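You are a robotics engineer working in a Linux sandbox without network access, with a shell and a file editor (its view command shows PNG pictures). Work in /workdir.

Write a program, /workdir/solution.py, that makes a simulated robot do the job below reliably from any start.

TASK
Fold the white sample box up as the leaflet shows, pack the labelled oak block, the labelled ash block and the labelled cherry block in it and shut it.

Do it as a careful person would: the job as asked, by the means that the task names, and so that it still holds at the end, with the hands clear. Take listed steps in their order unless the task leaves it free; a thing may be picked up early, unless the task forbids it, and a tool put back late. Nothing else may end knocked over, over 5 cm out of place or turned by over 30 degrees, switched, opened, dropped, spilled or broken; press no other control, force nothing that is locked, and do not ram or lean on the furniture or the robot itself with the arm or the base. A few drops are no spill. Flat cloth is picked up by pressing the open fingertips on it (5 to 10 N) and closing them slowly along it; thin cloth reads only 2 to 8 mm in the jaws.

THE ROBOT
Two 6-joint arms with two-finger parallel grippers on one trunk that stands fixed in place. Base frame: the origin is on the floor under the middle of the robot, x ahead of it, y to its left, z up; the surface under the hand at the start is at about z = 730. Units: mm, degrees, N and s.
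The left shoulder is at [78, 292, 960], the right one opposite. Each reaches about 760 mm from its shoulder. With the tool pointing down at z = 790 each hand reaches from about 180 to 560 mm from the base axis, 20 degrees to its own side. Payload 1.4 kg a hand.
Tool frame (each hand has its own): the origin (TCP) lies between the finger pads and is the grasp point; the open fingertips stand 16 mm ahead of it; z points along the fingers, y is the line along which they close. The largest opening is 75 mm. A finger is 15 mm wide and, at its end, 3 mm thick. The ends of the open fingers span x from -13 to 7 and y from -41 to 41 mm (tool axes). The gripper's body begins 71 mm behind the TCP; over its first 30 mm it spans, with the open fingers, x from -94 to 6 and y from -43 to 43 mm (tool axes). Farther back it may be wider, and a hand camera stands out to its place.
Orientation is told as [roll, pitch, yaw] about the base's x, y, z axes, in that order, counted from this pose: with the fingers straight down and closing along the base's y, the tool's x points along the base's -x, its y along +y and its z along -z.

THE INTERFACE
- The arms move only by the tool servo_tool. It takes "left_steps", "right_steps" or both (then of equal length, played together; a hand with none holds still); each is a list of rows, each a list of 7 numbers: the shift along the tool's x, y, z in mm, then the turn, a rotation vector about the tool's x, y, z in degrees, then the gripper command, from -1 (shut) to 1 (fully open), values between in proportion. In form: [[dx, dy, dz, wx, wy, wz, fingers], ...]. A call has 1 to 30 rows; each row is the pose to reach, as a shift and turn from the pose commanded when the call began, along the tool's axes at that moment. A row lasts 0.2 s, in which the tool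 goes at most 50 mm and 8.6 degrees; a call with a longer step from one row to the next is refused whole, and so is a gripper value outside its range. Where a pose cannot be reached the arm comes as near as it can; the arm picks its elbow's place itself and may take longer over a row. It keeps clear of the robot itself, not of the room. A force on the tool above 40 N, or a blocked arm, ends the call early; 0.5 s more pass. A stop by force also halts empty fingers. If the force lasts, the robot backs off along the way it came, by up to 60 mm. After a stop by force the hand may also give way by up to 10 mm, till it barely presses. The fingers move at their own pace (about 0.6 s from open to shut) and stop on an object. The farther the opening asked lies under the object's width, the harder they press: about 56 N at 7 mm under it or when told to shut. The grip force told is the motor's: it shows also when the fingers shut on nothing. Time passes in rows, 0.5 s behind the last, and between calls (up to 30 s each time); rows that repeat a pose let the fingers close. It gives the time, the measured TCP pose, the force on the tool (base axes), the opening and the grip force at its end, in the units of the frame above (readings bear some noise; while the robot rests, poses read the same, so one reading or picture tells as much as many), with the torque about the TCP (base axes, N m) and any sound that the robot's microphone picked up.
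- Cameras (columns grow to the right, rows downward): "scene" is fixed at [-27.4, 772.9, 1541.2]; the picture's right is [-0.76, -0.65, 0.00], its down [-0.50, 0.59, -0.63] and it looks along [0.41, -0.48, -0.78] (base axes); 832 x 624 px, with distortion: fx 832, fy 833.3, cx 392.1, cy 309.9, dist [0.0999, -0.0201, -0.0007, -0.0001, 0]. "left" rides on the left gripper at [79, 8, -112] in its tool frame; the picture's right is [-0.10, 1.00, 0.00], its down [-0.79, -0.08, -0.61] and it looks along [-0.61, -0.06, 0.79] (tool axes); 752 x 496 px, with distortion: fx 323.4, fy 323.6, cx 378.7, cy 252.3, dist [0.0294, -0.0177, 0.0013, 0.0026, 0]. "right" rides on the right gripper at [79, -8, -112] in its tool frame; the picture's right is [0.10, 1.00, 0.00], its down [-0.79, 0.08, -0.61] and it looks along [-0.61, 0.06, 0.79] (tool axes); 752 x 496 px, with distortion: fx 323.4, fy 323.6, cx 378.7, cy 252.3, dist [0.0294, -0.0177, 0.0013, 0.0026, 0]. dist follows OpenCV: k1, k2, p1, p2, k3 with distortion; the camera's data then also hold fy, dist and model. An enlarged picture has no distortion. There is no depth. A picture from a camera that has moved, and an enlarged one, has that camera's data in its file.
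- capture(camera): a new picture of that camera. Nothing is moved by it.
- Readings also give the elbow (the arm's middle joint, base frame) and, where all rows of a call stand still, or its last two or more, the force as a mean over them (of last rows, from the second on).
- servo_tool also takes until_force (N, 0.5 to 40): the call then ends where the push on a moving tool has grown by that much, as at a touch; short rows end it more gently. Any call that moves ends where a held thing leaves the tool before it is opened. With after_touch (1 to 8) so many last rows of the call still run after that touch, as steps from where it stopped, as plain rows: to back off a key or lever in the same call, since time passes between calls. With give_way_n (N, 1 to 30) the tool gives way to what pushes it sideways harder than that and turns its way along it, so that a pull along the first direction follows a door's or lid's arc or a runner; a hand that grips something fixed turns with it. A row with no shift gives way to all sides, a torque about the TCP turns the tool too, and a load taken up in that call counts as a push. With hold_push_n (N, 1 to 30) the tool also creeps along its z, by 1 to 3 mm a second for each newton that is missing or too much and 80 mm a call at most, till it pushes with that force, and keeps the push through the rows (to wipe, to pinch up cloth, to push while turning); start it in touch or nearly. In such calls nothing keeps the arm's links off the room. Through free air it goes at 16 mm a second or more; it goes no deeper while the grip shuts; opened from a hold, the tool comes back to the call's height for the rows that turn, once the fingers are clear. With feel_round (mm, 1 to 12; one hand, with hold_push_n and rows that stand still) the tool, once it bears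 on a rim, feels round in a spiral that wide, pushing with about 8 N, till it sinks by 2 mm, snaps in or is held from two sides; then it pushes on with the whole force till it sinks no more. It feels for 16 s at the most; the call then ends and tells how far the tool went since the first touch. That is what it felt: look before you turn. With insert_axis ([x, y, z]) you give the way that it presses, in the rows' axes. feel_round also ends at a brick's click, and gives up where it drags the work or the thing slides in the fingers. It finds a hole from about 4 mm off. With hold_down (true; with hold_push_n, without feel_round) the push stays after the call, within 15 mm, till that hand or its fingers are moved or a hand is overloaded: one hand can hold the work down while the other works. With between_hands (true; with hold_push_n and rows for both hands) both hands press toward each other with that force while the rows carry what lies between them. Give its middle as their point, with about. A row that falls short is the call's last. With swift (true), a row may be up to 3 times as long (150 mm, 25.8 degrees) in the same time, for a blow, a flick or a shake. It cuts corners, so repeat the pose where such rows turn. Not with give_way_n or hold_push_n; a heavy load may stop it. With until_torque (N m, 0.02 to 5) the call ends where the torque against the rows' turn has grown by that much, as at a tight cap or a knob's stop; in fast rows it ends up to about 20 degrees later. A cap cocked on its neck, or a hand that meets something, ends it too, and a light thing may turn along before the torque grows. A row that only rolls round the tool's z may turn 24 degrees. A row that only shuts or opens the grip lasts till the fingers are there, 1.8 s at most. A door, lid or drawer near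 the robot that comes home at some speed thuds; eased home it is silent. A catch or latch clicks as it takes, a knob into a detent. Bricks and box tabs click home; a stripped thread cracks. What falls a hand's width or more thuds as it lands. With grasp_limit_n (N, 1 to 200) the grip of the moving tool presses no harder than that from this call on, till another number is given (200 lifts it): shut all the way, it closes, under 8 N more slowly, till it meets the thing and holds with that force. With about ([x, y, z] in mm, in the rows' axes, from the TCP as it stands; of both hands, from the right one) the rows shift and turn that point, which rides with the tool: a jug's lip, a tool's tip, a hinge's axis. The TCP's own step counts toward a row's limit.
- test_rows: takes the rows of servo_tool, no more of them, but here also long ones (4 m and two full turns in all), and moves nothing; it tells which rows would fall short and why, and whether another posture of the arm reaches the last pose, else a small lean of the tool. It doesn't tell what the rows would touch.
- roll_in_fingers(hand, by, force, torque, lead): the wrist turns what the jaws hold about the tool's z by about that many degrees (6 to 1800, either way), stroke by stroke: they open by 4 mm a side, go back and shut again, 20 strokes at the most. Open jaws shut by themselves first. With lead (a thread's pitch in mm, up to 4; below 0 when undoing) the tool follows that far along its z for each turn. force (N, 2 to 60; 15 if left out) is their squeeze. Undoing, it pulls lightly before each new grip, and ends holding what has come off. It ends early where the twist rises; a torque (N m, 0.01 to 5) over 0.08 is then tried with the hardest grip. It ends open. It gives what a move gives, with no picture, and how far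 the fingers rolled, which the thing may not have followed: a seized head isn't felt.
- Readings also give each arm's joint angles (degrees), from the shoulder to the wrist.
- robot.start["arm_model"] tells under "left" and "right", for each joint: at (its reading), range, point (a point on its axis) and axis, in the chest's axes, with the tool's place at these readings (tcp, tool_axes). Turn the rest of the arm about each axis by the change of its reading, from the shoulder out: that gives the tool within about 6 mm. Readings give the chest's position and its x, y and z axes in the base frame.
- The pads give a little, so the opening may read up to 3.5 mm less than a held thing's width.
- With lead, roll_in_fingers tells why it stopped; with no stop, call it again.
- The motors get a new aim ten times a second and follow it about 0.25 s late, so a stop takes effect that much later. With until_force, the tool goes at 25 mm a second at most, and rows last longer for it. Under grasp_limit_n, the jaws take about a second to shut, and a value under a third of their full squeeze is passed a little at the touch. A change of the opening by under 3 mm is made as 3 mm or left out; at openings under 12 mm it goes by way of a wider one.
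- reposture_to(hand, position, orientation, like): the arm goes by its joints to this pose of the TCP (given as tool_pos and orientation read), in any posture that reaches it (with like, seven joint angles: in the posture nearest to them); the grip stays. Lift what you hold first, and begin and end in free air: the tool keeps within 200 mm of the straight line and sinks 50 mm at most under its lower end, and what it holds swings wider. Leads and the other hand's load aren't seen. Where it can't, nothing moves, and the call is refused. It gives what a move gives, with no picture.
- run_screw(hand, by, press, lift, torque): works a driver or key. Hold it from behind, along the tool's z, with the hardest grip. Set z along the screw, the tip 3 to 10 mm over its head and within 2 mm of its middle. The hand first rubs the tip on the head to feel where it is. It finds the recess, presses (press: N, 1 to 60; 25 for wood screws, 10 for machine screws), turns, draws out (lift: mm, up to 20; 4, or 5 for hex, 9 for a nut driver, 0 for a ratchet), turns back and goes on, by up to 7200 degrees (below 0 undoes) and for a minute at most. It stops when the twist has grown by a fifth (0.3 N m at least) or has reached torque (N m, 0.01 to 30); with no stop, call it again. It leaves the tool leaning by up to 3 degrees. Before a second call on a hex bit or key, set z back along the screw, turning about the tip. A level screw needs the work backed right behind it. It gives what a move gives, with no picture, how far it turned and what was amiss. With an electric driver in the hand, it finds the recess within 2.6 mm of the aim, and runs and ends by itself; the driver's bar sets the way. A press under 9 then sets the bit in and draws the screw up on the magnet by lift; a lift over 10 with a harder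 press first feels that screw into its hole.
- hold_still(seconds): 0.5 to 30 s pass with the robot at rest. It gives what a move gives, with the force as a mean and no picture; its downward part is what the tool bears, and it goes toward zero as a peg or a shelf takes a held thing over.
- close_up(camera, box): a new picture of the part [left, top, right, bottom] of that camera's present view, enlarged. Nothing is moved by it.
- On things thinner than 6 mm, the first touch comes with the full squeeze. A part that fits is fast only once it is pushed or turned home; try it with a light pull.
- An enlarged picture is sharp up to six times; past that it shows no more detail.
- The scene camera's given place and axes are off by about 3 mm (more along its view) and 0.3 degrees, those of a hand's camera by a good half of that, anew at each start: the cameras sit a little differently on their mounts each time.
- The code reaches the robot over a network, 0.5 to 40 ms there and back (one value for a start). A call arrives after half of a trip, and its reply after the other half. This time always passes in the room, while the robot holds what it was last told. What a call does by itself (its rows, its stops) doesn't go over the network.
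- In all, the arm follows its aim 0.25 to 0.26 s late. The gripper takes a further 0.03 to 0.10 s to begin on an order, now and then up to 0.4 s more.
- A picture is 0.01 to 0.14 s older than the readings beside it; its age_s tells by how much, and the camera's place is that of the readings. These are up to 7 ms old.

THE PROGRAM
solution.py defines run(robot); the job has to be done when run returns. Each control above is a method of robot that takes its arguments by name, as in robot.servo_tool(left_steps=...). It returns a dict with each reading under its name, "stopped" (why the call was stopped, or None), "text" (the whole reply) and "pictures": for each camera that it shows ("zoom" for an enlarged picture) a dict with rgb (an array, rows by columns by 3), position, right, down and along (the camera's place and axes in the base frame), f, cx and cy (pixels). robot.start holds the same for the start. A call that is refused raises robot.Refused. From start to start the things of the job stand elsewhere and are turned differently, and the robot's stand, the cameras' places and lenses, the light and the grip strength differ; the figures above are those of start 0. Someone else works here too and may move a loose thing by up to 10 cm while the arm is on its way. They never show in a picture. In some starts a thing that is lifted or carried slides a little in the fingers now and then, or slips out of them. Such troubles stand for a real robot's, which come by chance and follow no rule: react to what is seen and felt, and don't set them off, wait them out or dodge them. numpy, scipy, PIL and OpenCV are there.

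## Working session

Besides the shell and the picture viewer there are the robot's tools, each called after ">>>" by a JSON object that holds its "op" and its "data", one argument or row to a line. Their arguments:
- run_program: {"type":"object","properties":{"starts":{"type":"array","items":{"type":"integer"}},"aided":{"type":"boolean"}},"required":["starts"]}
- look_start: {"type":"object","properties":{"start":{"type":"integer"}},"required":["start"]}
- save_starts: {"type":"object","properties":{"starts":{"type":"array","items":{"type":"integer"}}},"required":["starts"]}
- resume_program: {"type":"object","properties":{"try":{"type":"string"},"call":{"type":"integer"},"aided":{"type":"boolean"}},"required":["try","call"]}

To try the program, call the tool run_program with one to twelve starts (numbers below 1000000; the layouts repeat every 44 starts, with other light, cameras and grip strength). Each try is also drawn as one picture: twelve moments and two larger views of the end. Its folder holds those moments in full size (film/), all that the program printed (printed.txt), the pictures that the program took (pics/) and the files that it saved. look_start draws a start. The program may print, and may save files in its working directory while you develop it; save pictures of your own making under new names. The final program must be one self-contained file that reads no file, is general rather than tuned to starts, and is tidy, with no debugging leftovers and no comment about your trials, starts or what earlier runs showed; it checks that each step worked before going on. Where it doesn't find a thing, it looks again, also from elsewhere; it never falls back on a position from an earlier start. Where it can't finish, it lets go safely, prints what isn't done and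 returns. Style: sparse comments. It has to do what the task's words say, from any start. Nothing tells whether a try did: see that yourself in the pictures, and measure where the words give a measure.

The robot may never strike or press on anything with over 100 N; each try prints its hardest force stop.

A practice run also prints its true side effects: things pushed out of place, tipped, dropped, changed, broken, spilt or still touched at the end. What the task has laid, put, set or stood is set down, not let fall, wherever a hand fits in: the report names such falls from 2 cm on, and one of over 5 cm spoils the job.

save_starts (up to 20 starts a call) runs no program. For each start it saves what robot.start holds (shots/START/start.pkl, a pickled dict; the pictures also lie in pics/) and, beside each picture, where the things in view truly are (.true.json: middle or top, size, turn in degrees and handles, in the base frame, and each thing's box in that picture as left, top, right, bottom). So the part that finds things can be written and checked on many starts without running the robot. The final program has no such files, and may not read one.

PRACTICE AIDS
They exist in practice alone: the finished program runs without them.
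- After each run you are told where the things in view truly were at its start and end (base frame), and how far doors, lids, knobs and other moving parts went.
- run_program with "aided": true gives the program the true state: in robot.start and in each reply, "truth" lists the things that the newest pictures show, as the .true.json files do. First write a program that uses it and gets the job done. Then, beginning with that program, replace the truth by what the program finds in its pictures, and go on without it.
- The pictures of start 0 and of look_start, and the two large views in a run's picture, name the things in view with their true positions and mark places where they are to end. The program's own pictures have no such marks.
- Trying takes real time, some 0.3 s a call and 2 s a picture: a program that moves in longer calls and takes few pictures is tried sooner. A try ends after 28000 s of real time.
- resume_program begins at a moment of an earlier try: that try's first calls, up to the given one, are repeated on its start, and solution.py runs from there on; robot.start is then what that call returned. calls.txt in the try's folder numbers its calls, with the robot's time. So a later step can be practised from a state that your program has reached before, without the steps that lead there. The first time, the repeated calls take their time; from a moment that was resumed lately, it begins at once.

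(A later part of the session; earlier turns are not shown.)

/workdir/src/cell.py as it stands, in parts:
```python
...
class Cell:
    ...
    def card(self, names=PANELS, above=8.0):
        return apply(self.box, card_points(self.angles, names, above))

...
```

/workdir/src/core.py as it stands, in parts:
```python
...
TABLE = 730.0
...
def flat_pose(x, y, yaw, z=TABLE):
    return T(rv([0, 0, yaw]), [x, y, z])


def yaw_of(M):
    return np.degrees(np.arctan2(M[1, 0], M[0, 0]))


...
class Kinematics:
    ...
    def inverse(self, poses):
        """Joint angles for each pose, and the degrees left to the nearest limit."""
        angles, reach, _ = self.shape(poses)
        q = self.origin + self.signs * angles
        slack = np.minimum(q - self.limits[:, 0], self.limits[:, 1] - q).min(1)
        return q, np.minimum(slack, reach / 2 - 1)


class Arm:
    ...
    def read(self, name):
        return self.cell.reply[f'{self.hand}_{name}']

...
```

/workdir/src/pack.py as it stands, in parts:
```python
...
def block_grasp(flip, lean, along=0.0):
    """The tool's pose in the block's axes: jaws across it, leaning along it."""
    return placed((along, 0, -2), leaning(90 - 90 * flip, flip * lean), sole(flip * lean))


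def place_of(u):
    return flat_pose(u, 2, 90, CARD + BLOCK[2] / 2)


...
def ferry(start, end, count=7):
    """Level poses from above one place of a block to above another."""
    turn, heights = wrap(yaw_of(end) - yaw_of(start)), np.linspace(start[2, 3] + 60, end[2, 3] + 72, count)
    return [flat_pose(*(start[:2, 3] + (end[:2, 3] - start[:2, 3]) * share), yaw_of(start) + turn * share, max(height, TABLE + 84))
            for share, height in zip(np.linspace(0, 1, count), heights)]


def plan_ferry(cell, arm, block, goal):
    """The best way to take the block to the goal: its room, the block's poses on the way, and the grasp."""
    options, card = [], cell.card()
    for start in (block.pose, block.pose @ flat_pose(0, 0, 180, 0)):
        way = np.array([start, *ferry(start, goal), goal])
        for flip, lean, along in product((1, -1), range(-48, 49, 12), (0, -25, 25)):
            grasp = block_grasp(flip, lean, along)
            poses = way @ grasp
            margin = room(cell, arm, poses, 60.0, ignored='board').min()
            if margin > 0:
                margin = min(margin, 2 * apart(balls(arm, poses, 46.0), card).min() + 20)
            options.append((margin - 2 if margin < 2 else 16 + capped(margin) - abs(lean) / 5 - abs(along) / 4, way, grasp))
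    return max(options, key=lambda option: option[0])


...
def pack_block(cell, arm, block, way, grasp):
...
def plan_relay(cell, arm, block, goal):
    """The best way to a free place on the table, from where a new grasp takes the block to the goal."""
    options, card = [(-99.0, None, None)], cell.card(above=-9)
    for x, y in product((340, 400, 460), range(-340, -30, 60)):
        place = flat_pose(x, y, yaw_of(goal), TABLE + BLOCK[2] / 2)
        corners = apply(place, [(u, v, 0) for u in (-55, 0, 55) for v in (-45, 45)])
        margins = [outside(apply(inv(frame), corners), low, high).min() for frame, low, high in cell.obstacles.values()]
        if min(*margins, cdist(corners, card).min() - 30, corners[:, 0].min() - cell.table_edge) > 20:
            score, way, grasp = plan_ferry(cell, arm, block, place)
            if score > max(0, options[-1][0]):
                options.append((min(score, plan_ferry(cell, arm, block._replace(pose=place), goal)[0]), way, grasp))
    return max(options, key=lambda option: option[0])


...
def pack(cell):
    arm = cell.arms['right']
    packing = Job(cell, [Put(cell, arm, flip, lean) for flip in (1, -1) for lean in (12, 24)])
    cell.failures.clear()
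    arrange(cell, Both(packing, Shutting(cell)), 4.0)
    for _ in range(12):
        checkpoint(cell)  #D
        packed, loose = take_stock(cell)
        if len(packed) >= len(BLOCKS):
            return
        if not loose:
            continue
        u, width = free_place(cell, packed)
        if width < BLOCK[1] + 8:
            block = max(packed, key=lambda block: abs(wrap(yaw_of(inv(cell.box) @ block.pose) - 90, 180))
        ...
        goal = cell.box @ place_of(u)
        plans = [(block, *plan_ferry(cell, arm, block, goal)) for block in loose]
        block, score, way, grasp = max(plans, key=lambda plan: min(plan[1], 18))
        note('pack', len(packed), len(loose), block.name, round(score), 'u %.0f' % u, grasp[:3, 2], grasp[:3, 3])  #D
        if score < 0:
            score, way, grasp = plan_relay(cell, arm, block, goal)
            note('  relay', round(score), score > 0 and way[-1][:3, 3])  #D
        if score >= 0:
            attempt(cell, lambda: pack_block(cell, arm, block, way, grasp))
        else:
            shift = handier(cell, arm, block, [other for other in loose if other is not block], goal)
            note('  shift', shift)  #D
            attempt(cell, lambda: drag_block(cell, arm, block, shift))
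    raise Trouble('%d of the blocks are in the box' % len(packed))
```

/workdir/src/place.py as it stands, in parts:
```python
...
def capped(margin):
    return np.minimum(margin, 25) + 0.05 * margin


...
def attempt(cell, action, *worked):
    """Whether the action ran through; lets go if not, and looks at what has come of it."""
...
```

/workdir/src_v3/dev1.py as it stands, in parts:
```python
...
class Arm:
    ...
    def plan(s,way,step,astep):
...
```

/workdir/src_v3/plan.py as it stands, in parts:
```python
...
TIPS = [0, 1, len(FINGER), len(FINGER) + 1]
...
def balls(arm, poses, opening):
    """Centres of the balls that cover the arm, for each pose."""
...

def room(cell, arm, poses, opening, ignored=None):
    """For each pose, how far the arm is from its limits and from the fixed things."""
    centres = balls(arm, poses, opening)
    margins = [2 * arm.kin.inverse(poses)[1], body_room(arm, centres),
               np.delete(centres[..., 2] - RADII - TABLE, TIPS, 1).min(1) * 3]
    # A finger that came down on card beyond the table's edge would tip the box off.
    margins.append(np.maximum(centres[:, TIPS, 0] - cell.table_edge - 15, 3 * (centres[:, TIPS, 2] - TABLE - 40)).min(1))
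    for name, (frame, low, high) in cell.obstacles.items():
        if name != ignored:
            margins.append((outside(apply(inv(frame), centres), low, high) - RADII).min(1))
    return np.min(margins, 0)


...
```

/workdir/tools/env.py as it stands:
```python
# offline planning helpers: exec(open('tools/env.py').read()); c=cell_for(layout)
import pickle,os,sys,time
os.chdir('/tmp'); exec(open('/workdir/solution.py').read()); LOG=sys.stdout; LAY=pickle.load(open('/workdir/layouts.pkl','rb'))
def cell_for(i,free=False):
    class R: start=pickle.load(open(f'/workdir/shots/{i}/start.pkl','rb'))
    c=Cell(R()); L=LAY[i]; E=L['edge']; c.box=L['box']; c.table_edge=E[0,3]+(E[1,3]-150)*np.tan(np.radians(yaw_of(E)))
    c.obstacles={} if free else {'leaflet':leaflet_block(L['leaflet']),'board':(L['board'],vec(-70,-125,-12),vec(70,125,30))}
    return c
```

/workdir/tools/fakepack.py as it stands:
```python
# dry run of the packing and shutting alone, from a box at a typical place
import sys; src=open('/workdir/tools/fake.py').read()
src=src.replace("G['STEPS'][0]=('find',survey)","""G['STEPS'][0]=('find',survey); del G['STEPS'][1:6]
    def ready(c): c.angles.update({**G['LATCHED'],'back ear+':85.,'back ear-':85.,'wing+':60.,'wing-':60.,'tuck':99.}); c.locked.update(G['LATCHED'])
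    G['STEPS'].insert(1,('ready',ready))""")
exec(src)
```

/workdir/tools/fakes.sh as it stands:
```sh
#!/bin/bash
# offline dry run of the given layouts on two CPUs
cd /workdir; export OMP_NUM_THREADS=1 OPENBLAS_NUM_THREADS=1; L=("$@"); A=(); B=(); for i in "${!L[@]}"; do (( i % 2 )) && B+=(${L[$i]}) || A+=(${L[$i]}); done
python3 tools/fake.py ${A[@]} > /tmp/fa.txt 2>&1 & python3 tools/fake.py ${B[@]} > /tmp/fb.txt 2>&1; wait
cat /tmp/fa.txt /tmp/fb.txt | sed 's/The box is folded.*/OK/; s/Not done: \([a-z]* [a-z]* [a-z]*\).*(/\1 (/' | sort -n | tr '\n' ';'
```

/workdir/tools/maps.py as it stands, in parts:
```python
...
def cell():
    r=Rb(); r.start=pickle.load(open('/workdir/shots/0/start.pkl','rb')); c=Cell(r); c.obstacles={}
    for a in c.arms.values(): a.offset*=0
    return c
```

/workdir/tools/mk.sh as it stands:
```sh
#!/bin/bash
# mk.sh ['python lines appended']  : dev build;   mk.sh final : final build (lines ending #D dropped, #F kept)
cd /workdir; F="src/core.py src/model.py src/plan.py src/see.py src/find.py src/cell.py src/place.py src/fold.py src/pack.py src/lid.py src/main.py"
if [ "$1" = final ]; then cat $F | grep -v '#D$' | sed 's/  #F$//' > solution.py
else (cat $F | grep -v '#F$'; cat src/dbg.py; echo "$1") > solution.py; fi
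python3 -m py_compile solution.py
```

```bash
cd /workdir; python3 - <<'E'
p='src/plan.py'; s=open(p).read()
s=s.replace("3 * (centres[:, TIPS, 2] - TABLE - 40)","4 * (centres[:, TIPS, 2] - TABLE - 23)")
open(p,'w').write(s)
p='src/pack.py'; s=open(p).read()
s=s.replace("    options, card = [], cell.card()\n    for start","    options, card, dice = [], cell.card(), np.random.default_rng(cell.failures.total())\n    for start")
s=s.replace("""            options.append((margin - 2 if margin < 2 else 16 + capped(margin) - abs(lean) / 5 - abs(along) / 4, way, grasp))""",
"""            merit = 16 + capped(margin) - abs(lean) / 5 - abs(along) / 4 + dice.uniform(0, 5 * cell.failures.total())
            options.append((margin - 3 if margin < 3 else merit, way, grasp))""")
s=s.replace("for x, y in product((340, 400, 460), range(-340, -30, 60)):","for y, x in product(range(-40, -350, -60), (400, 340, 460)):")
s=s.replace("if score > max(0, options[-1][0]):","if score > 0 and options[-1][0] < 30:")
s=s.replace("""            attempt(cell, lambda: pack_block(cell, arm, block, way, grasp))
        else:""","""            cell.failures[block.name] += not attempt(cell, lambda: pack_block(cell, arm, block, way, grasp))
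        else:""")
s=s.replace("    for _ in range(12):\n        checkpoint","    for _ in range(16):\n        checkpoint")
open(p,'w').write(s)
E
tools/mk.sh; export OMP_NUM_THREADS=1; (python3 tools/fakepack.py 3 14 23 39 40 > /tmp/fa.txt 2>&1 & python3 tools/fakepack.py 35 27 33 43 9 > /tmp/fb.txt 2>&1; wait); cat /tmp/fa.txt /tmp/fb.txt; grep -h "DO P\|relay" /tmp/fake/{3,14,23,39,40,35,27,33,43,9}/log.txt | cut -c1-140
```

```text
3 The box is folded, packed and shut.
14 Not done: packing the blocks, shutting the lid (1 of the blocks are in the box).
23 The box is folded, packed and shut.
39 The box is folded, packed and shut.
40 Not done: packing the blocks, shutting the lid (1 of the blocks are in the box).
35 The box is folded, packed and shut.
27 The box is folded, packed and shut.
33 The box is folded, packed and shut.
43 The box is folded, packed and shut.
9 The box is folded, packed and shut.
11 DO Put  right [1.0, 24.0] score 26 at [360. 125. -18.]
13   relay 34 [ 400. -100.  739.]
39   relay 34 [ 400. -100.  739.]
65   relay 34 [ 400. -100.  739.]
106 DO Push  left [-1.0, -24.0] score 26 hold [ 55.  -83.2] [ 0.  0. -1.] -5.0 at [360. 125. -18.]
11 DO Put  right [1.0, 24.0] score 19 at [375. 100. -18.]
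27   relay -99 False
35   relay -23 False
43   relay -23 False
51   relay -23 False
59   relay -23 False
67   relay -99 False
75   relay -23 False
83   relay -99 False
91   relay -23 False
99   relay -99 False
107   relay -23 False
115   relay -23 False
123   relay -23 False
131   relay -23 False
139   relay -99 False
11 DO Put  right [1.0, 24.0] score 13 at [465.  25. -18.]
66 DO Push  left [-1.0, -24.0] score 13 hold [  0.  -83.2] [ 0.3  0.  -1. ] -5.0 at [465.  25. -18.]
11 DO Put  right [1.0, 24.0] score 13 at [435.  75. -18.]
68 DO Push  left [-1.0, -12.0] score 18 hold [ 55.  -83.2] [ 0.3  0.  -1. ] -5.0 at [435.  75. -18.]
11 DO Put  right [1.0, 24.0] score 19 at [405. 100. -18.]
27   relay -2 False
35   relay -2 False
43   relay -2 False
51   relay -2 False
60   relay -2 False
69   relay -2 False
78   relay -2 False
87   relay -2 False
95   relay -2 False
104   relay -2 False
112   relay -2 False
121   relay -2 False
129   relay -2 False
138   relay -2 False
147   relay -2 False
11 DO Put  right [1.0, 24.0] score 15 at [360. 125.  -9.]
39   relay 29 [ 400. -100.  739.]
85 DO Push  left [-1.0, -24.0] score 15 hold [ 55.  -83.2] [ 0.3  0.  -1. ] -5.0 at [360. 125.  -9.]
11 DO Put  right [1.0, 24.0] score 19 at [375. 125. -18.]
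71 DO Push  left [-1.0, -12.0] score 19 hold [ 55.  -83.2] [ 0.  0. -1.] -5.0 at [375. 125. -18.]
11 DO Put  right [1.0, 24.0] score 17 at [360. 150. -18.]
89 DO Push  left [-1.0, -24.0] score 25 hold [ 55.  -83.2] [ 0.  0. -1.] -5.0 at [360. 100. -18.]
11 DO Put  right [1.0, 24.0] score 15 at [360. 125.  -9.]
68 DO Push  left [-1.0, -24.0] score 15 hold [ 55.  -83.2] [ 0.  0. -1.] -5.0 at [360. 125.  -9.]
11 DO Put  right [1.0, 24.0] score 23 at [390.  75. -18.]
66 DO Push  left [-1.0, -24.0] score 23 hold [ 55.  -83.2] [ 0.  0. -1.] -5.0 at [390.  75. -18.]
```

```bash
cd /workdir; for n in 14 40; do grep "pack \|shift\|dragged\|TROU" /tmp/fake/$n/log.txt | cut -c1-130 | head -16; done; cat > /tmp/p2.py <<'E'
exec(open('/workdir/tools/env.py').read())
for i,n,box in [(14,'ash',(375,100,-18)),(40,'ash',(405,100,-18))]:
    c=cell_for(i); a=c.arms['right']; p=LAY[i]['blocks'][n]; goal=flat_pose(*box)@place_of(-53); R=[]
    print(i,n,p[:2,3],round(yaw_of(p)))
    for half in (0,180):
      start=p@flat_pose(0,0,half,0); way=np.array([start,*ferry(start,goal),goal])
      for flip in (1,-1):
        r=[]
        for lean,along in product(range(-48,49,12),(0,-25,25)):
            P=way@block_grasp(flip,lean,along); m=room(c,a,P,60.,ignored='board'); r.append((m.min(),lean,along,m,P))
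        _,lean,along,m,P=max(r,key=lambda r:r[0]); C=balls(a,P,60.)
        print('  ',half,flip,lean,along,m.round(),'slack',a.kin.inverse(P)[1].round(),'roll',a.kin.inverse(P)[0][[0,-1],5].round())
E
python3 /tmp/p2.py
```

```text
13 pack 0 3 ash 38 u 53 [ 0.4  0.  -0.9] [-0.1  0.  15.5]
27 pack 1 2 oak -23 u -53 [ 0.7  0.  -0.7] [17.8  0.  13.9]
27   shift [-34.8  -9.3   0. ]
32 dragged [-30.8  -7.9   0. ] [ 0.6  0.2 -0.8]
35 pack 1 2 oak -23 u -53 [ 0.7  0.  -0.7] [-7.2  0.  13.9]
35   shift [-34.8  -9.3   0. ]
40 dragged [-31.6  -6.6   0. ] [ 0.5  0.4 -0.8]
43 pack 1 2 oak -23 u -53 [ 0.7  0.  -0.7] [-7.2  0.  13.9]
43   shift [34.8  9.3  0. ]
48 dragged [38.9 10.   0. ] [ 0.6  0.1 -0.8]
51 pack 1 2 oak -23 u -53 [ 0.7  0.  -0.7] [-7.2  0.  13.9]
51   shift [-34.8  -9.3   0. ]
56 dragged [-30.8  -7.9   0. ] [ 0.6  0.2 -0.8]
59 pack 1 2 oak -23 u -53 [ 0.7  0.  -0.7] [-7.2  0.  13.9]
59   shift [34.8  9.3  0. ]
64 dragged [38.7 10.7  0. ] [ 0.6  0.2 -0.8]
13 pack 0 3 oak 35 u 53 [ 0.6  0.  -0.8] [-3.7  0.  15.1]
27 pack 1 2 ash -3 u -53 [ 0.7  0.  -0.7] [17.8  0.  13.9]
27   shift [-14.6 -32.9   0. ]
32 dragged [-11.8 -30.6   0. ] [ 0.6  0.5 -0.7]
35 pack 1 2 ash -2 u -53 [ 0.6  0.  -0.8] [21.3  0.  15.1]
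35   shift [-38.4  17.1   0. ]
40 dragged [-35.6  19.4   0. ] [ 0.6  0.5 -0.7]
43 pack 1 2 ash -2 u -53 [ 0.4  0.  -0.9] [24.9  0.  15.5]
43   shift [-14.6 -32.9   0. ]
48 dragged [-11.8 -30.5   0. ] [ 0.6  0.5 -0.7]
51 pack 1 2 ash -2 u -53 [ 0.4  0.  -0.9] [24.9  0.  15.5]
51   shift [-14.6 -32.9   0. ]
57 dragged [-11.4 -30.2   0. ] [ 0.5  0.4 -0.8]
60 pack 1 2 ash -2 u -53 [ 0.4  0.  -0.9] [24.9  0.  15.5]
60   shift [14.6 32.9  0. ]
66 dragged [17.9 35.6  0. ] [ 0.5  0.4 -0.8]
14 ash [ 490. -110.] 105
   0 1 48 0 [ 45.  45.  78.  87.  98. 113. 110.  80. -20.] slack [23. 23. 39. 43. 49. 56. 60. 61. 59.] roll [-95. -12.]
   0 -1 24 -25 [ 61.  53.  49.  24.  -4. -32. -60. -88. -88.] slack [ 30.  27.  25.  12.  -2. -16. -30. -44. -44.] roll [ 82. 162.]
   180 1 48 0 [ -2. -18.  48.  85.  57.  42.  53.  80. -20.] slack [-1. -9. 24. 43. 52. 56. 55. 61. 59.] roll [119. -12.]
   180 -1 24 -25 [  12.    7.   58.   30.  -15.  -63. -112.  -88.  -88.] slack [  6.   3.  29.  15.  -7. -31. -56. -44. -44.] roll [-64. 162.]
40 ash [ 634. -140.] -24
   0 1 48 25 [ 41.  36.  80. 113. 137. 142. 134. 117.   0.] slack [20. 18. 40. 57. 68. 71. 71. 71. 70.] roll [ 34. -14.]
   0 -1 24 -25 [ -30.  -30.  -54.  -77. -100. -123. -103.  -81.  -81.] slack [-15. -15. -27. -39. -50. -61. -52. -41. -41.] roll [-133.  159.]
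   180 1 0 0 [-39. -39. -20. -11.  -8. -12. -21. -32. -22.] slack [-19. -19. -10.  -5.  -4.  -6. -10. -16. -11.] roll [-137.  -16.]
   180 -1 0 25 [-79. -87. -52. -21.   4.  -1. -44. -88. -88.] slack [-40. -44. -26. -11.   2.  -1. -22. -44. -44.] roll [ 38. 162.]
```

```bash
cd /workdir; python3 - <<'E'
p='src/plan.py'; s=open(p).read()
s=s.replace("def room(cell, arm, poses, opening, ignored=None):","def room(cell, arm, poses, opening, at_block=False):")
s=s.replace("""    # A finger that came down on card beyond the table's edge would tip the box off.
    margins.append(np.maximum(centres[:, TIPS, 0] - cell.table_edge - 15, 4 * (centres[:, TIPS, 2] - TABLE - 23)).min(1))
""","""    if not at_block:
        # A finger that came down on card beyond the table's edge would tip the box off.
        margins.append(np.maximum(centres[:, TIPS, 0] - cell.table_edge - 15, 4 * (centres[:, TIPS, 2] - TABLE - 23)).min(1))
""")
s=s.replace("if name != ignored:","if not (at_block and name == 'board'):")
open(p,'w').write(s)
p='src/pack.py'; s=open(p).read()
s=s.replace("ignored='board'","at_block=True")
open(p,'w').write(s)
E
grep -n "ignored" src/*.py; tools/mk.sh; export OMP_NUM_THREADS=1; (python3 tools/fakepack.py 14 17 > /tmp/fa.txt 2>&1 & python3 tools/fakepack.py 40 41 > /tmp/fb.txt 2>&1; wait); cat /tmp/fa.txt /tmp/fb.txt; tools/fakes.sh 3 9 14 19 23 30
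```

```text
14 The box is folded, packed and shut.
17 The box is folded, packed and shut.
40 The box is folded, packed and shut.
41 The box is folded, packed and shut.
3 OK;9 OK;14 OK;19 OK;23 OK;30 OK;
```

```bash
cd /workdir; pgrep -fa "fake" | head; rm -rf src_v4; cp -r src src_v4; tools/mk.sh; tail -2 solution.py
```

```text
RESUME=None; STOP=0; LIMIT=0
```

>>> {"op": "run_program", "data": {
  "starts": [3,5,7,8,9,14,16,19,23,30,35,41],
  "aided": true
}}

```text
start 3: the program ran to its end; ended at 1821 s after 992 calls; force stops 0; side effects: none; picture: runs/085_start3/film.png
truly, at the start (base frame, mm): white sample box middle [356.0, 238.0, 731.0], turned 0.0 degrees; labelled oak block middle [250.0, -31.0, 751.0], turned 180.0 degrees; white sample box inside top [355.0, 240.0, 733.0], turned 0.0 degrees; labelled ash block middle [250.0, -111.0, 751.0], turned 180.0 degrees; labelled cherry block middle [250.0, -191.0, 751.0], turned 180.0 degrees; order board middle [250.0, -111.0, 736.0], turned 180.0 degrees; white sample box left side middle [235.0, 237.0, 731.0], turned to 0.0 degrees (shut 90.0, open 0.0); white sample box back wall middle [355.0, 349.0, 731.0], turned to -0.0 degrees (shut 90.0, open 0.0); white sample box front wall middle [356.0, 127.0, 731.0], turned to -0.0 degrees (shut 90.0, open 0.0); white sample box inner wall middle [357.0, 73.0, 731.0], turned to 0.0 degrees (shut 90.0, open 0.0); white sample box left back ear middle [234.0, 347.0, 731.0], turned to 0.0 degrees (shut 90.0, open 0.0); white sample box left front ear middle [236.0, 125.0, 731.0], turned to -0.0 degrees (shut 90.0, open 0.0); white sample box wall top middle [357.0, 100.0, 731.0], turned to -0.0 degrees (shut 90.0, open 0.0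); white sample box right side middle [476.0, 239.0, 731.0], turned to 0.0 degrees (shut 90.0, open 0.0); white sample box right back ear middle [475.0, 349.0, 731.0], turned to 0.0 degrees (shut 90.0, open 0.0); white sample box right front ear middle [477.0, 127.0, 731.0], turned to -0.0 degrees (shut 90.0, open 0.0)
truly, at the end (base frame, mm): white sample box middle [369.0, 155.0, 732.0], turned 37.0 degrees; labelled oak block middle [276.0, -64.0, 751.0], turned 171.0 degrees; white sample box inside top [368.0, 156.0, 733.0], turned 37.0 degrees; labelled ash block middle [263.0, -143.0, 751.0], turned 171.0 degrees; labelled cherry block middle [250.0, -221.0, 751.0], turned 171.0 degrees; white sample box right back ear middle [377.0, 264.0, 758.0], turned to 91.9 degrees (shut 90.0, open 0.0); white sample box right lid wing middle [324.0, 397.0, 732.0], turned to 0.4 degrees (shut 90.0, open 0.0); white sample box lid middle [238.0, 327.0, 731.0], turned to -0.0 degrees (shut 90.0, open 0.0); white sample box back wall middle [302.0, 243.0, 731.0], turned to -0.0 degrees (shut 90.0, open 0.0); white sample box lid flap middle [177.0, 407.0, 732.0], turned to 0.1 degrees (shut 90.0, open 0.0); white sample box right side middle [448.0, 215.0, 756.0], turned to 83.4 degrees (shut 90.0, open 0.0); white sample box left back ear middle [261.0, 176.0, 759.0], turned to 92.7 degrees (shut 90.0, open 0.0); white sample box left lid wing middle [148.0, 263.0, 732.0], turned to 0.7 degrees (shut 90.0, open 0.0); order board middle [263.0, -143.0, 736.0], turned 170.0 degrees; white sample box left side middle [289.0, 95.0, 755.0], turned to 82.3 degrees (shut 90.0, open 0.0); white sample box inner wall middle [426.0, 80.0, 784.0], turned to 75.8 degrees (shut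 90.0, open 0.0)
truly, parts that move: white sample box left side turns from 90 (shut) to 0 (open) degrees: 0 at the start, 0 to 140.7 on the way, 82.3 at the end; white sample box back wall turns from 90 (shut) to 0 (open) degrees: -0 at the start, -1.4 to 4.9 on the way, -0 at the end; white sample box front wall turns from 90 (shut) to 0 (open) degrees: -0 at the start, -3.9 to 91.7 on the way, 52.1 at the end; white sample box inner wall turns from 90 (shut) to 0 (open) degrees: 0 at the start, 0 to 128.5 on the way, 75.8 at the end; white sample box left back ear turns from 90 (shut) to 0 (open) degrees: 0 at the start, -9.9 to 165.3 on the way, 92.7 at the end; white sample box left front ear turns from 90 (shut) to 0 (open) degrees: -0 at the start, -9.7 to 159.8 on the way, 88.2 at the end; white sample box wall top turns from 90 (shut) to 0 (open) degrees: -0 at the start, -4.9 to 60.7 on the way, 33.7 at the end; white sample box right side turns from 90 (shut) to 0 (open) degrees: 0 at the start, 0 to 143 on the way, 83.4 at the end
Not done: locking the front wall, folding the lid's flaps, packing the blocks, shutting the lid (the tabs stay out of their slots).

start 5: the program ran to its end; ended at 1724 s after 955 calls; force stops 0; side effects: none; picture: runs/085_start5/film.png
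truly, at the start (base frame, mm): white sample box middle [422.0, 60.0, 731.0], turned 0.0 degrees; labelled oak block middle [519.0, -283.0, 751.0], turned -100.0 degrees; white sample box inside top [422.0, 61.0, 733.0], turned 0.0 degrees; labelled ash block middle [597.0, -298.0, 751.0], turned -100.0 degrees; labelled cherry block middle [676.0, -312.0, 751.0], turned -100.0 degrees; white sample box left side middle [301.0, 59.0, 731.0], turned to 0.0 degrees (shut 90.0, open 0.0); white sample box left front ear middle [302.0, -54.0, 731.0], turned to -0.0 degrees (shut 90.0, open 0.0); white sample box left back ear middle [300.0, 169.0, 731.0], turned to 0.0 degrees (shut 90.0, open 0.0); white sample box front wall middle [423.0, -51.0, 731.0], turned to -0.0 degrees (shut 90.0, open 0.0); white sample box wall top middle [423.0, -79.0, 731.0], turned to -0.0 degrees (shut 90.0, open 0.0); white sample box back wall middle [421.0, 170.0, 731.0], turned to -0.0 degrees (shut 90.0, open 0.0); white sample box inner wall middle [423.0, -105.0, 731.0], turned to -0.0 degrees (shut 90.0, open 0.0); white sample box left lid wing middle [309.0, 278.0, 731.0], turned to 0.0 degrees (shut 90.0, open 0.0); white sample box right side middle [542.0, 61.0, 731.0], turned to 0.0 degrees (shut 90.0, open 0.0); white sample box lid middle [420.0, 276.0, 731.0], turned to 0.0 degrees (shut 90.0, open 0.0); white sample box right front ear middle [543.0, -52.0, 731.0], turned to -0.0 degrees (shut 90.0, open 0.0)
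truly, at the end (base frame, mm): white sample box middle [329.0, 208.0, 732.0], turned 39.0 degrees; labelled oak block middle [519.0, -283.0, 751.0], turned -100.0 degrees; white sample box inside top [328.0, 210.0, 733.0], turned 39.0 degrees; labelled ash block middle [597.0, -298.0, 751.0], turned -100.0 degrees; labelled cherry block middle [676.0, -312.0, 751.0], turned -100.0 degrees; white sample box right back ear middle [333.0, 319.0, 758.0], turned to 88.0 degrees (shut 90.0, open 0.0); white sample box right side middle [406.0, 270.0, 756.0], turned to 83.8 degrees (shut 90.0, open 0.0); white sample box right lid wing middle [278.0, 449.0, 732.0], turned to 0.6 degrees (shut 90.0, open 0.0); white sample box back wall middle [260.0, 295.0, 732.0], turned to 0.0 degrees (shut 90.0, open 0.0); white sample box left back ear middle [220.0, 227.0, 759.0], turned to 92.1 degrees (shut 90.0, open 0.0); white sample box lid middle [194.0, 377.0, 731.0], turned to -0.0 degrees (shut 90.0, open 0.0); white sample box right front ear middle [436.0, 186.0, 759.0], turned to 87.5 degrees (shut 90.0, open 0.0); white sample box left side middle [251.0, 146.0, 755.0], turned to 81.6 degrees (shut 90.0, open 0.0); white sample box inner wall middle [404.0, 114.0, 771.0], turned to 78.4 degrees (shut 90.0, open 0.0); white sample box left lid wing middle [105.0, 310.0, 731.0], turned to -1.4 degrees (shut 90.0, open 0.0); white sample box left front ear middle [323.0, 101.0, 760.0], turned to 95.5 degrees (shut 90.0, open 0.0)
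truly, parts that move: white sample box left side turns from 90 (shut) to 0 (open) degrees: 0 at the start, 0 to 139.4 on the way, 81.6 at the end; white sample box left front ear turns from 90 (shut) to 0 (open) degrees: -0 at the start, -7 to 164.6 on the way, 95.5 at the end; white sample box left back ear turns from 90 (shut) to 0 (open) degrees: 0 at the start, -7.2 to 164.1 on the way, 92.1 at the end; white sample box front wall turns from 90 (shut) to 0 (open) degrees: -0 at the start, -0.4 to 91.4 on the way, 19.9 at the end; white sample box wall top turns from 90 (shut) to 0 (open) degrees: -0 at the start, -3.3 to 63 on the way, 32.7 at the end; white sample box back wall turns from 90 (shut) to 0 (open) degrees: -0 at the start, -13.8 to 3.8 on the way, 0 at the end; white sample box inner wall turns from 90 (shut) to 0 (open) degrees: -0 at the start, -0 to 131.2 on the way, 78.4 at the end; white sample box left lid wing turns from 90 (shut) to 0 (open) degrees: 0 at the start, -2.2 to 0.3 on the way, -1.4 at the end
Not done: locking the front wall, folding the lid's flaps, packing the blocks, shutting the lid (the tabs stay out of their slots).

start 7: the program ran to its end; ended at 2313 s after 1391 calls; force stops 0; side effects: none; picture: runs/085_start7/film.png
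truly, at the start (base frame, mm): white sample box middle [324.0, 151.0, 731.0], turned -16.0 degrees; labelled oak block middle [379.0, -186.0, 751.0], turned 135.0 degrees; white sample box inside top [324.0, 153.0, 733.0], turned -16.0 degrees; labelled ash block middle [322.0, -242.0, 751.0], turned 135.0 degrees; labelled cherry block middle [265.0, -298.0, 751.0], turned 135.0 degrees; white sample box front wall middle [294.0, 45.0, 731.0], turned to -0.0 degrees (shut 90.0, open 0.0); white sample box wall top middle [286.0, 18.0, 731.0], turned to -0.0 degrees (shut 90.0, open 0.0); white sample box right side middle [440.0, 118.0, 731.0], turned to 0.0 degrees (shut 90.0, open 0.0); white sample box inner wall middle [279.0, -8.0, 731.0], turned to 0.0 degrees (shut 90.0, open 0.0); white sample box left side middle [208.0, 184.0, 731.0], turned to 0.0 degrees (shut 90.0, open 0.0); white sample box right front ear middle [409.0, 10.0, 731.0], turned to -0.0 degrees (shut 90.0, open 0.0); white sample box left front ear middle [177.0, 76.0, 731.0], turned to -0.0 degrees (shut 90.0, open 0.0); white sample box back wall middle [354.0, 258.0, 731.0], turned to -0.0 degrees (shut 90.0, open 0.0); white sample box right back ear middle [470.0, 224.0, 731.0], turned to 0.0 degrees (shut 90.0, open 0.0); order board middle [322.0, -242.0, 736.0], turned 135.0 degrees; white sample box left back ear middle [238.0, 290.0, 731.0], turned to 0.0 degrees (shut 90.0, open 0.0)
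truly, at the end (base frame, mm): white sample box middle [360.0, 126.0, 732.0], turned -18.0 degrees; labelled oak block middle [367.0, -197.0, 751.0], turned 136.0 degrees; white sample box inside top [360.0, 127.0, 733.0], turned -18.0 degrees; labelled ash block middle [319.0, -247.0, 751.0], turned 137.0 degrees; labelled cherry block middle [265.0, -298.0, 751.0], turned 135.0 degrees; white sample box left lid wing middle [332.0, 366.0, 747.0], turned to 58.9 degrees (shut 90.0, open 0.0); white sample box lid flap middle [451.0, 404.0, 751.0], turned to 101.8 degrees (shut 90.0, open 0.0); white sample box left back ear middle [319.0, 225.0, 756.0], turned to 92.3 degrees (shut 90.0, open 0.0); white sample box lid middle [427.0, 331.0, 731.0], turned to 0.1 degrees (shut 90.0, open 0.0); order board middle [322.0, -242.0, 736.0], turned 135.0 degrees; white sample box back wall middle [394.0, 231.0, 732.0], turned to -0.1 degrees (shut 90.0, open 0.0); white sample box right lid wing middle [525.0, 302.0, 748.0], turned to 59.7 degrees (shut 90.0, open 0.0); white sample box right back ear middle [452.0, 184.0, 756.0], turned to 88.4 degrees (shut 90.0, open 0.0); white sample box left side middle [268.0, 156.0, 756.0], turned to 88.7 degrees (shut 90.0, open 0.0); white sample box right side middle [452.0, 95.0, 756.0], turned to 90.0 degrees (shut 90.0, open 0.0); white sample box wall top middle [334.0, 46.0, 780.0], turned to 78.5 degrees (shut 90.0, open 0.0)
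truly, parts that move: white sample box front wall turns from 90 (shut) to 0 (open) degrees: -0 at the start, -1.6 to 91.8 on the way, 89.5 at the end; white sample box wall top turns from 90 (shut) to 0 (open) degrees: -0 at the start, -3.7 to 79.9 on the way, 78.5 at the end; white sample box right side turns from 90 (shut) to 0 (open) degrees: 0 at the start, 0 to 142.8 on the way, 90 at the end; white sample box inner wall turns from 90 (shut) to 0 (open) degrees: 0 at the start, 0 to 112.7 on the way, 100.5 at the end; white sample box left side turns from 90 (shut) to 0 (open) degrees: 0 at the start, 0 to 140.5 on the way, 88.7 at the end; white sample box right front ear turns from 90 (shut) to 0 (open) degrees: -0 at the start, -14.1 to 139.1 on the way, 89.6 at the end; white sample box left front ear turns from 90 (shut) to 0 (open) degrees: -0 at the start, -9.1 to 159.8 on the way, 89.6 at the end; white sample box back wall turns from 90 (shut) to 0 (open) degrees: -0 at the start, -1 to 0.9 on the way, -0.1 at the end
Not done: packing the blocks, shutting the lid (0 of the blocks are in the box).

start 8: the program ran to its end; ended at 1435 s after 848 calls; force stops 0; side effects: none; picture: runs/085_start8/film.png
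truly, at the start (base frame, mm): white sample box middle [311.0, 240.0, 731.0], turned 4.0 degrees; labelled oak block middle [283.0, -43.0, 751.0], turned -160.0 degrees; white sample box inside top [311.0, 242.0, 733.0], turned 4.0 degrees; labelled ash block middle [309.0, -119.0, 751.0], turned -160.0 degrees; labelled cherry block middle [336.0, -194.0, 751.0], turned -160.0 degrees; order board middle [309.0, -119.0, 736.0], turned -160.0 degrees; white sample box inner wall middle [322.0, 75.0, 731.0], turned to -0.0 degrees (shut 90.0, open 0.0); white sample box front wall middle [318.0, 129.0, 731.0], turned to -0.0 degrees (shut 90.0, open 0.0); white sample box wall top middle [320.0, 102.0, 731.0], turned to -0.0 degrees (shut 90.0, open 0.0); white sample box left front ear middle [198.0, 120.0, 731.0], turned to -0.0 degrees (shut 90.0, open 0.0); white sample box left side middle [190.0, 232.0, 731.0], turned to 0.0 degrees (shut 90.0, open 0.0); white sample box right front ear middle [439.0, 136.0, 731.0], turned to -0.0 degrees (shut 90.0, open 0.0); white sample box right side middle [431.0, 248.0, 731.0], turned to 0.0 degrees (shut 90.0, open 0.0); white sample box back wall middle [304.0, 350.0, 731.0], turned to -0.0 degrees (shut 90.0, open 0.0); white sample box left back ear middle [183.0, 342.0, 731.0], turned to 0.0 degrees (shut 90.0, open 0.0); white sample box right back ear middle [424.0, 358.0, 731.0], turned to 0.0 degrees (shut 90.0, open 0.0)
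truly, at the end (base frame, mm): white sample box middle [324.0, 212.0, 732.0], turned -17.0 degrees; labelled oak block middle [283.0, -43.0, 751.0], turned -160.0 degrees; white sample box inside top [324.0, 213.0, 733.0], turned -17.0 degrees; labelled ash block middle [309.0, -119.0, 751.0], turned -160.0 degrees; labelled cherry block middle [336.0, -194.0, 751.0], turned -160.0 degrees; white sample box left back ear middle [270.0, 312.0, 764.0], turned to 95.0 degrees (shut 90.0, open 0.0); white sample box right back ear middle [418.0, 273.0, 758.0], turned to 83.1 degrees (shut 90.0, open 0.0); white sample box back wall middle [356.0, 318.0, 731.0], turned to -0.0 degrees (shut 90.0, open 0.0); white sample box lid middle [386.0, 419.0, 731.0], turned to -0.0 degrees (shut 90.0, open 0.0); white sample box left lid wing middle [281.0, 454.0, 732.0], turned to 0.6 degrees (shut 90.0, open 0.0); white sample box left side middle [223.0, 242.0, 754.0], turned to 68.9 degrees (shut 90.0, open 0.0); white sample box right lid wing middle [493.0, 390.0, 732.0], turned to 0.2 degrees (shut 90.0, open 0.0); white sample box lid flap middle [415.0, 515.0, 732.0], turned to 0.1 degrees (shut 90.0, open 0.0); white sample box right side middle [419.0, 183.0, 756.0], turned to 83.3 degrees (shut 90.0, open 0.0); white sample box left front ear middle [225.0, 155.0, 764.0], turned to 91.7 degrees (shut 90.0, open 0.0); order board middle [309.0, -119.0, 736.0], turned -160.0 degrees
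truly, parts that move: white sample box inner wall turns from 90 (shut) to 0 (open) degrees: -0 at the start, -0 to 95.9 on the way, 47.2 at the end; white sample box front wall turns from 90 (shut) to 0 (open) degrees: -0 at the start, -2.7 to 24.3 on the way, 7.4 at the end; white sample box wall top turns from 90 (shut) to 0 (open) degrees: -0 at the start, -1.7 to 16.7 on the way, 3.6 at the end; white sample box left front ear turns from 90 (shut) to 0 (open) degrees: -0 at the start, -10.8 to 162 on the way, 91.7 at the end; white sample box left side turns from 90 (shut) to 0 (open) degrees: 0 at the start, 0 to 141.3 on the way, 68.9 at the end; white sample box right front ear turns from 90 (shut) to 0 (open) degrees: -0 at the start, -13.5 to 145 on the way, 85.4 at the end; white sample box right side turns from 90 (shut) to 0 (open) degrees: 0 at the start, 0 to 142.5 on the way, 83.3 at the end; white sample box back wall turns from 90 (shut) to 0 (open) degrees: -0 at the start, -1.5 to 0.6 on the way, -0 at the end
Not done: raising the front wall, locking the front wall, folding the lid's flaps, packing the blocks, shutting the lid (the front wall keeps springing back).

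start 9: the program ran to its end; ended at 2537 s after 1499 calls; force stops 1, the hardest at 40 N; side effects: none; picture: runs/085_start9/film.png
truly, at the start (base frame, mm): white sample box middle [383.0, 70.0, 731.0], turned -33.0 degrees; labelled oak block middle [385.0, -399.0, 751.0], turned 14.0 degrees; white sample box inside top [384.0, 71.0, 733.0], turned -33.0 degrees; labelled ash block middle [366.0, -321.0, 751.0], turned 14.0 degrees; labelled cherry block middle [347.0, -243.0, 751.0], turned 14.0 degrees; order board middle [366.0, -321.0, 736.0], turned 14.0 degrees; white sample box front wall middle [323.0, -24.0, 731.0], turned to -0.0 degrees (shut 90.0, open 0.0); white sample box wall top middle [308.0, -47.0, 731.0], turned to -0.0 degrees (shut 90.0, open 0.0); white sample box inner wall middle [294.0, -69.0, 731.0], turned to 0.0 degrees (shut 90.0, open 0.0); white sample box left front ear middle [221.0, 40.0, 731.0], turned to -0.0 degrees (shut 90.0, open 0.0); white sample box left side middle [282.0, 135.0, 731.0], turned to 0.0 degrees (shut 90.0, open 0.0); white sample box right front ear middle [424.0, -90.0, 731.0], turned to -0.0 degrees (shut 90.0, open 0.0); white sample box right side middle [485.0, 4.0, 731.0], turned to 0.0 degrees (shut 90.0, open 0.0); white sample box back wall middle [443.0, 163.0, 731.0], turned to -0.0 degrees (shut 90.0, open 0.0); white sample box left back ear middle [342.0, 227.0, 731.0], turned to 0.0 degrees (shut 90.0, open 0.0); white sample box right back ear middle [544.0, 97.0, 731.0], turned to 0.0 degrees (shut 90.0, open 0.0)
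truly, at the end (base frame, mm): white sample box middle [434.0, 57.0, 731.0], turned -17.0 degrees; labelled oak block middle [487.0, 37.0, 742.0], turned 73.0 degrees; white sample box inside top [435.0, 58.0, 733.0], turned -17.0 degrees; labelled ash block middle [368.0, -333.0, 751.0], turned 8.0 degrees; labelled cherry block middle [347.0, -243.0, 751.0], turned 14.0 degrees; white sample box left lid wing middle [400.0, 296.0, 748.0], turned to 59.7 degrees (shut 90.0, open 0.0); order board middle [366.0, -321.0, 736.0], turned 14.0 degrees; white sample box lid flap middle [519.0, 338.0, 751.0], turned to 101.7 degrees (shut 90.0, open 0.0); white sample box left back ear middle [391.0, 156.0, 756.0], turned to 91.7 degrees (shut 90.0, open 0.0); white sample box lid middle [496.0, 264.0, 731.0], turned to -0.0 degrees (shut 90.0, open 0.0); white sample box back wall middle [466.0, 163.0, 731.0], turned to 0.0 degrees (shut 90.0, open 0.0); white sample box left side middle [342.0, 85.0, 756.0], turned to 89.6 degrees (shut 90.0, open 0.0); white sample box right lid wing middle [594.0, 238.0, 748.0], turned to 60.0 degrees (shut 90.0, open 0.0); white sample box right back ear middle [526.0, 119.0, 756.0], turned to 83.9 degrees (shut 90.0, open 0.0); white sample box wall top middle [410.0, -23.0, 780.0], turned to 79.5 degrees (shut 90.0, open 0.0)
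truly, parts that move: white sample box front wall turns from 90 (shut) to 0 (open) degrees: -0 at the start, -1.1 to 91.9 on the way, 89.5 at the end; white sample box wall top turns from 90 (shut) to 0 (open) degrees: -0 at the start, -3.3 to 81.2 on the way, 79.5 at the end; white sample box inner wall turns from 90 (shut) to 0 (open) degrees: 0 at the start, 0 to 123.8 on the way, 99.5 at the end; white sample box left front ear turns from 90 (shut) to 0 (open) degrees: -0 at the start, -11.1 to 164.7 on the way, 89.6 at the end; white sample box left side turns from 90 (shut) to 0 (open) degrees: 0 at the start, 0 to 141.4 on the way, 89.6 at the end; white sample box right front ear turns from 90 (shut) to 0 (open) degrees: -0 at the start, -12 to 138.5 on the way, 89.8 at the end; white sample box right side turns from 90 (shut) to 0 (open) degrees: 0 at the start, 0 to 141.8 on the way, 88.6 at the end; white sample box back wall turns from 90 (shut) to 0 (open) degrees: -0 at the start, -6.2 to 1.4 on the way, 0 at the end
Not done: packing the blocks, shutting the lid (1 of the blocks are in the box).

start 14: the program ran to its end; ended at 2213 s after 1142 calls; force stops 0; side effects: none; picture: runs/085_start14/film.png
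truly, at the start (base frame, mm): white sample box middle [465.0, 184.0, 731.0], turned -15.0 degrees; labelled oak block middle [567.0, -89.0, 751.0], turned 105.0 degrees; white sample box inside top [465.0, 185.0, 733.0], turned -15.0 degrees; labelled ash block middle [490.0, -110.0, 751.0], turned 105.0 degrees; labelled cherry block middle [413.0, -131.0, 751.0], turned 105.0 degrees; white sample box left side middle [348.0, 215.0, 731.0], turned to 0.0 degrees (shut 90.0, open 0.0); white sample box left front ear middle [319.0, 107.0, 731.0], turned to -0.0 degrees (shut 90.0, open 0.0); white sample box left back ear middle [377.0, 322.0, 731.0], turned to 0.0 degrees (shut 90.0, open 0.0); white sample box front wall middle [436.0, 77.0, 731.0], turned to -0.0 degrees (shut 90.0, open 0.0); white sample box wall top middle [429.0, 50.0, 731.0], turned to -0.0 degrees (shut 90.0, open 0.0); white sample box back wall middle [494.0, 291.0, 731.0], turned to -0.0 degrees (shut 90.0, open 0.0); white sample box inner wall middle [422.0, 24.0, 731.0], turned to 0.0 degrees (shut 90.0, open 0.0); order board middle [490.0, -110.0, 736.0], turned 105.0 degrees; white sample box left lid wing middle [415.0, 424.0, 731.0], turned to 0.0 degrees (shut 90.0, open 0.0); white sample box right side middle [581.0, 152.0, 731.0], turned to 0.0 degrees (shut 90.0, open 0.0); white sample box right front ear middle [552.0, 44.0, 731.0], turned to -0.0 degrees (shut 90.0, open 0.0)
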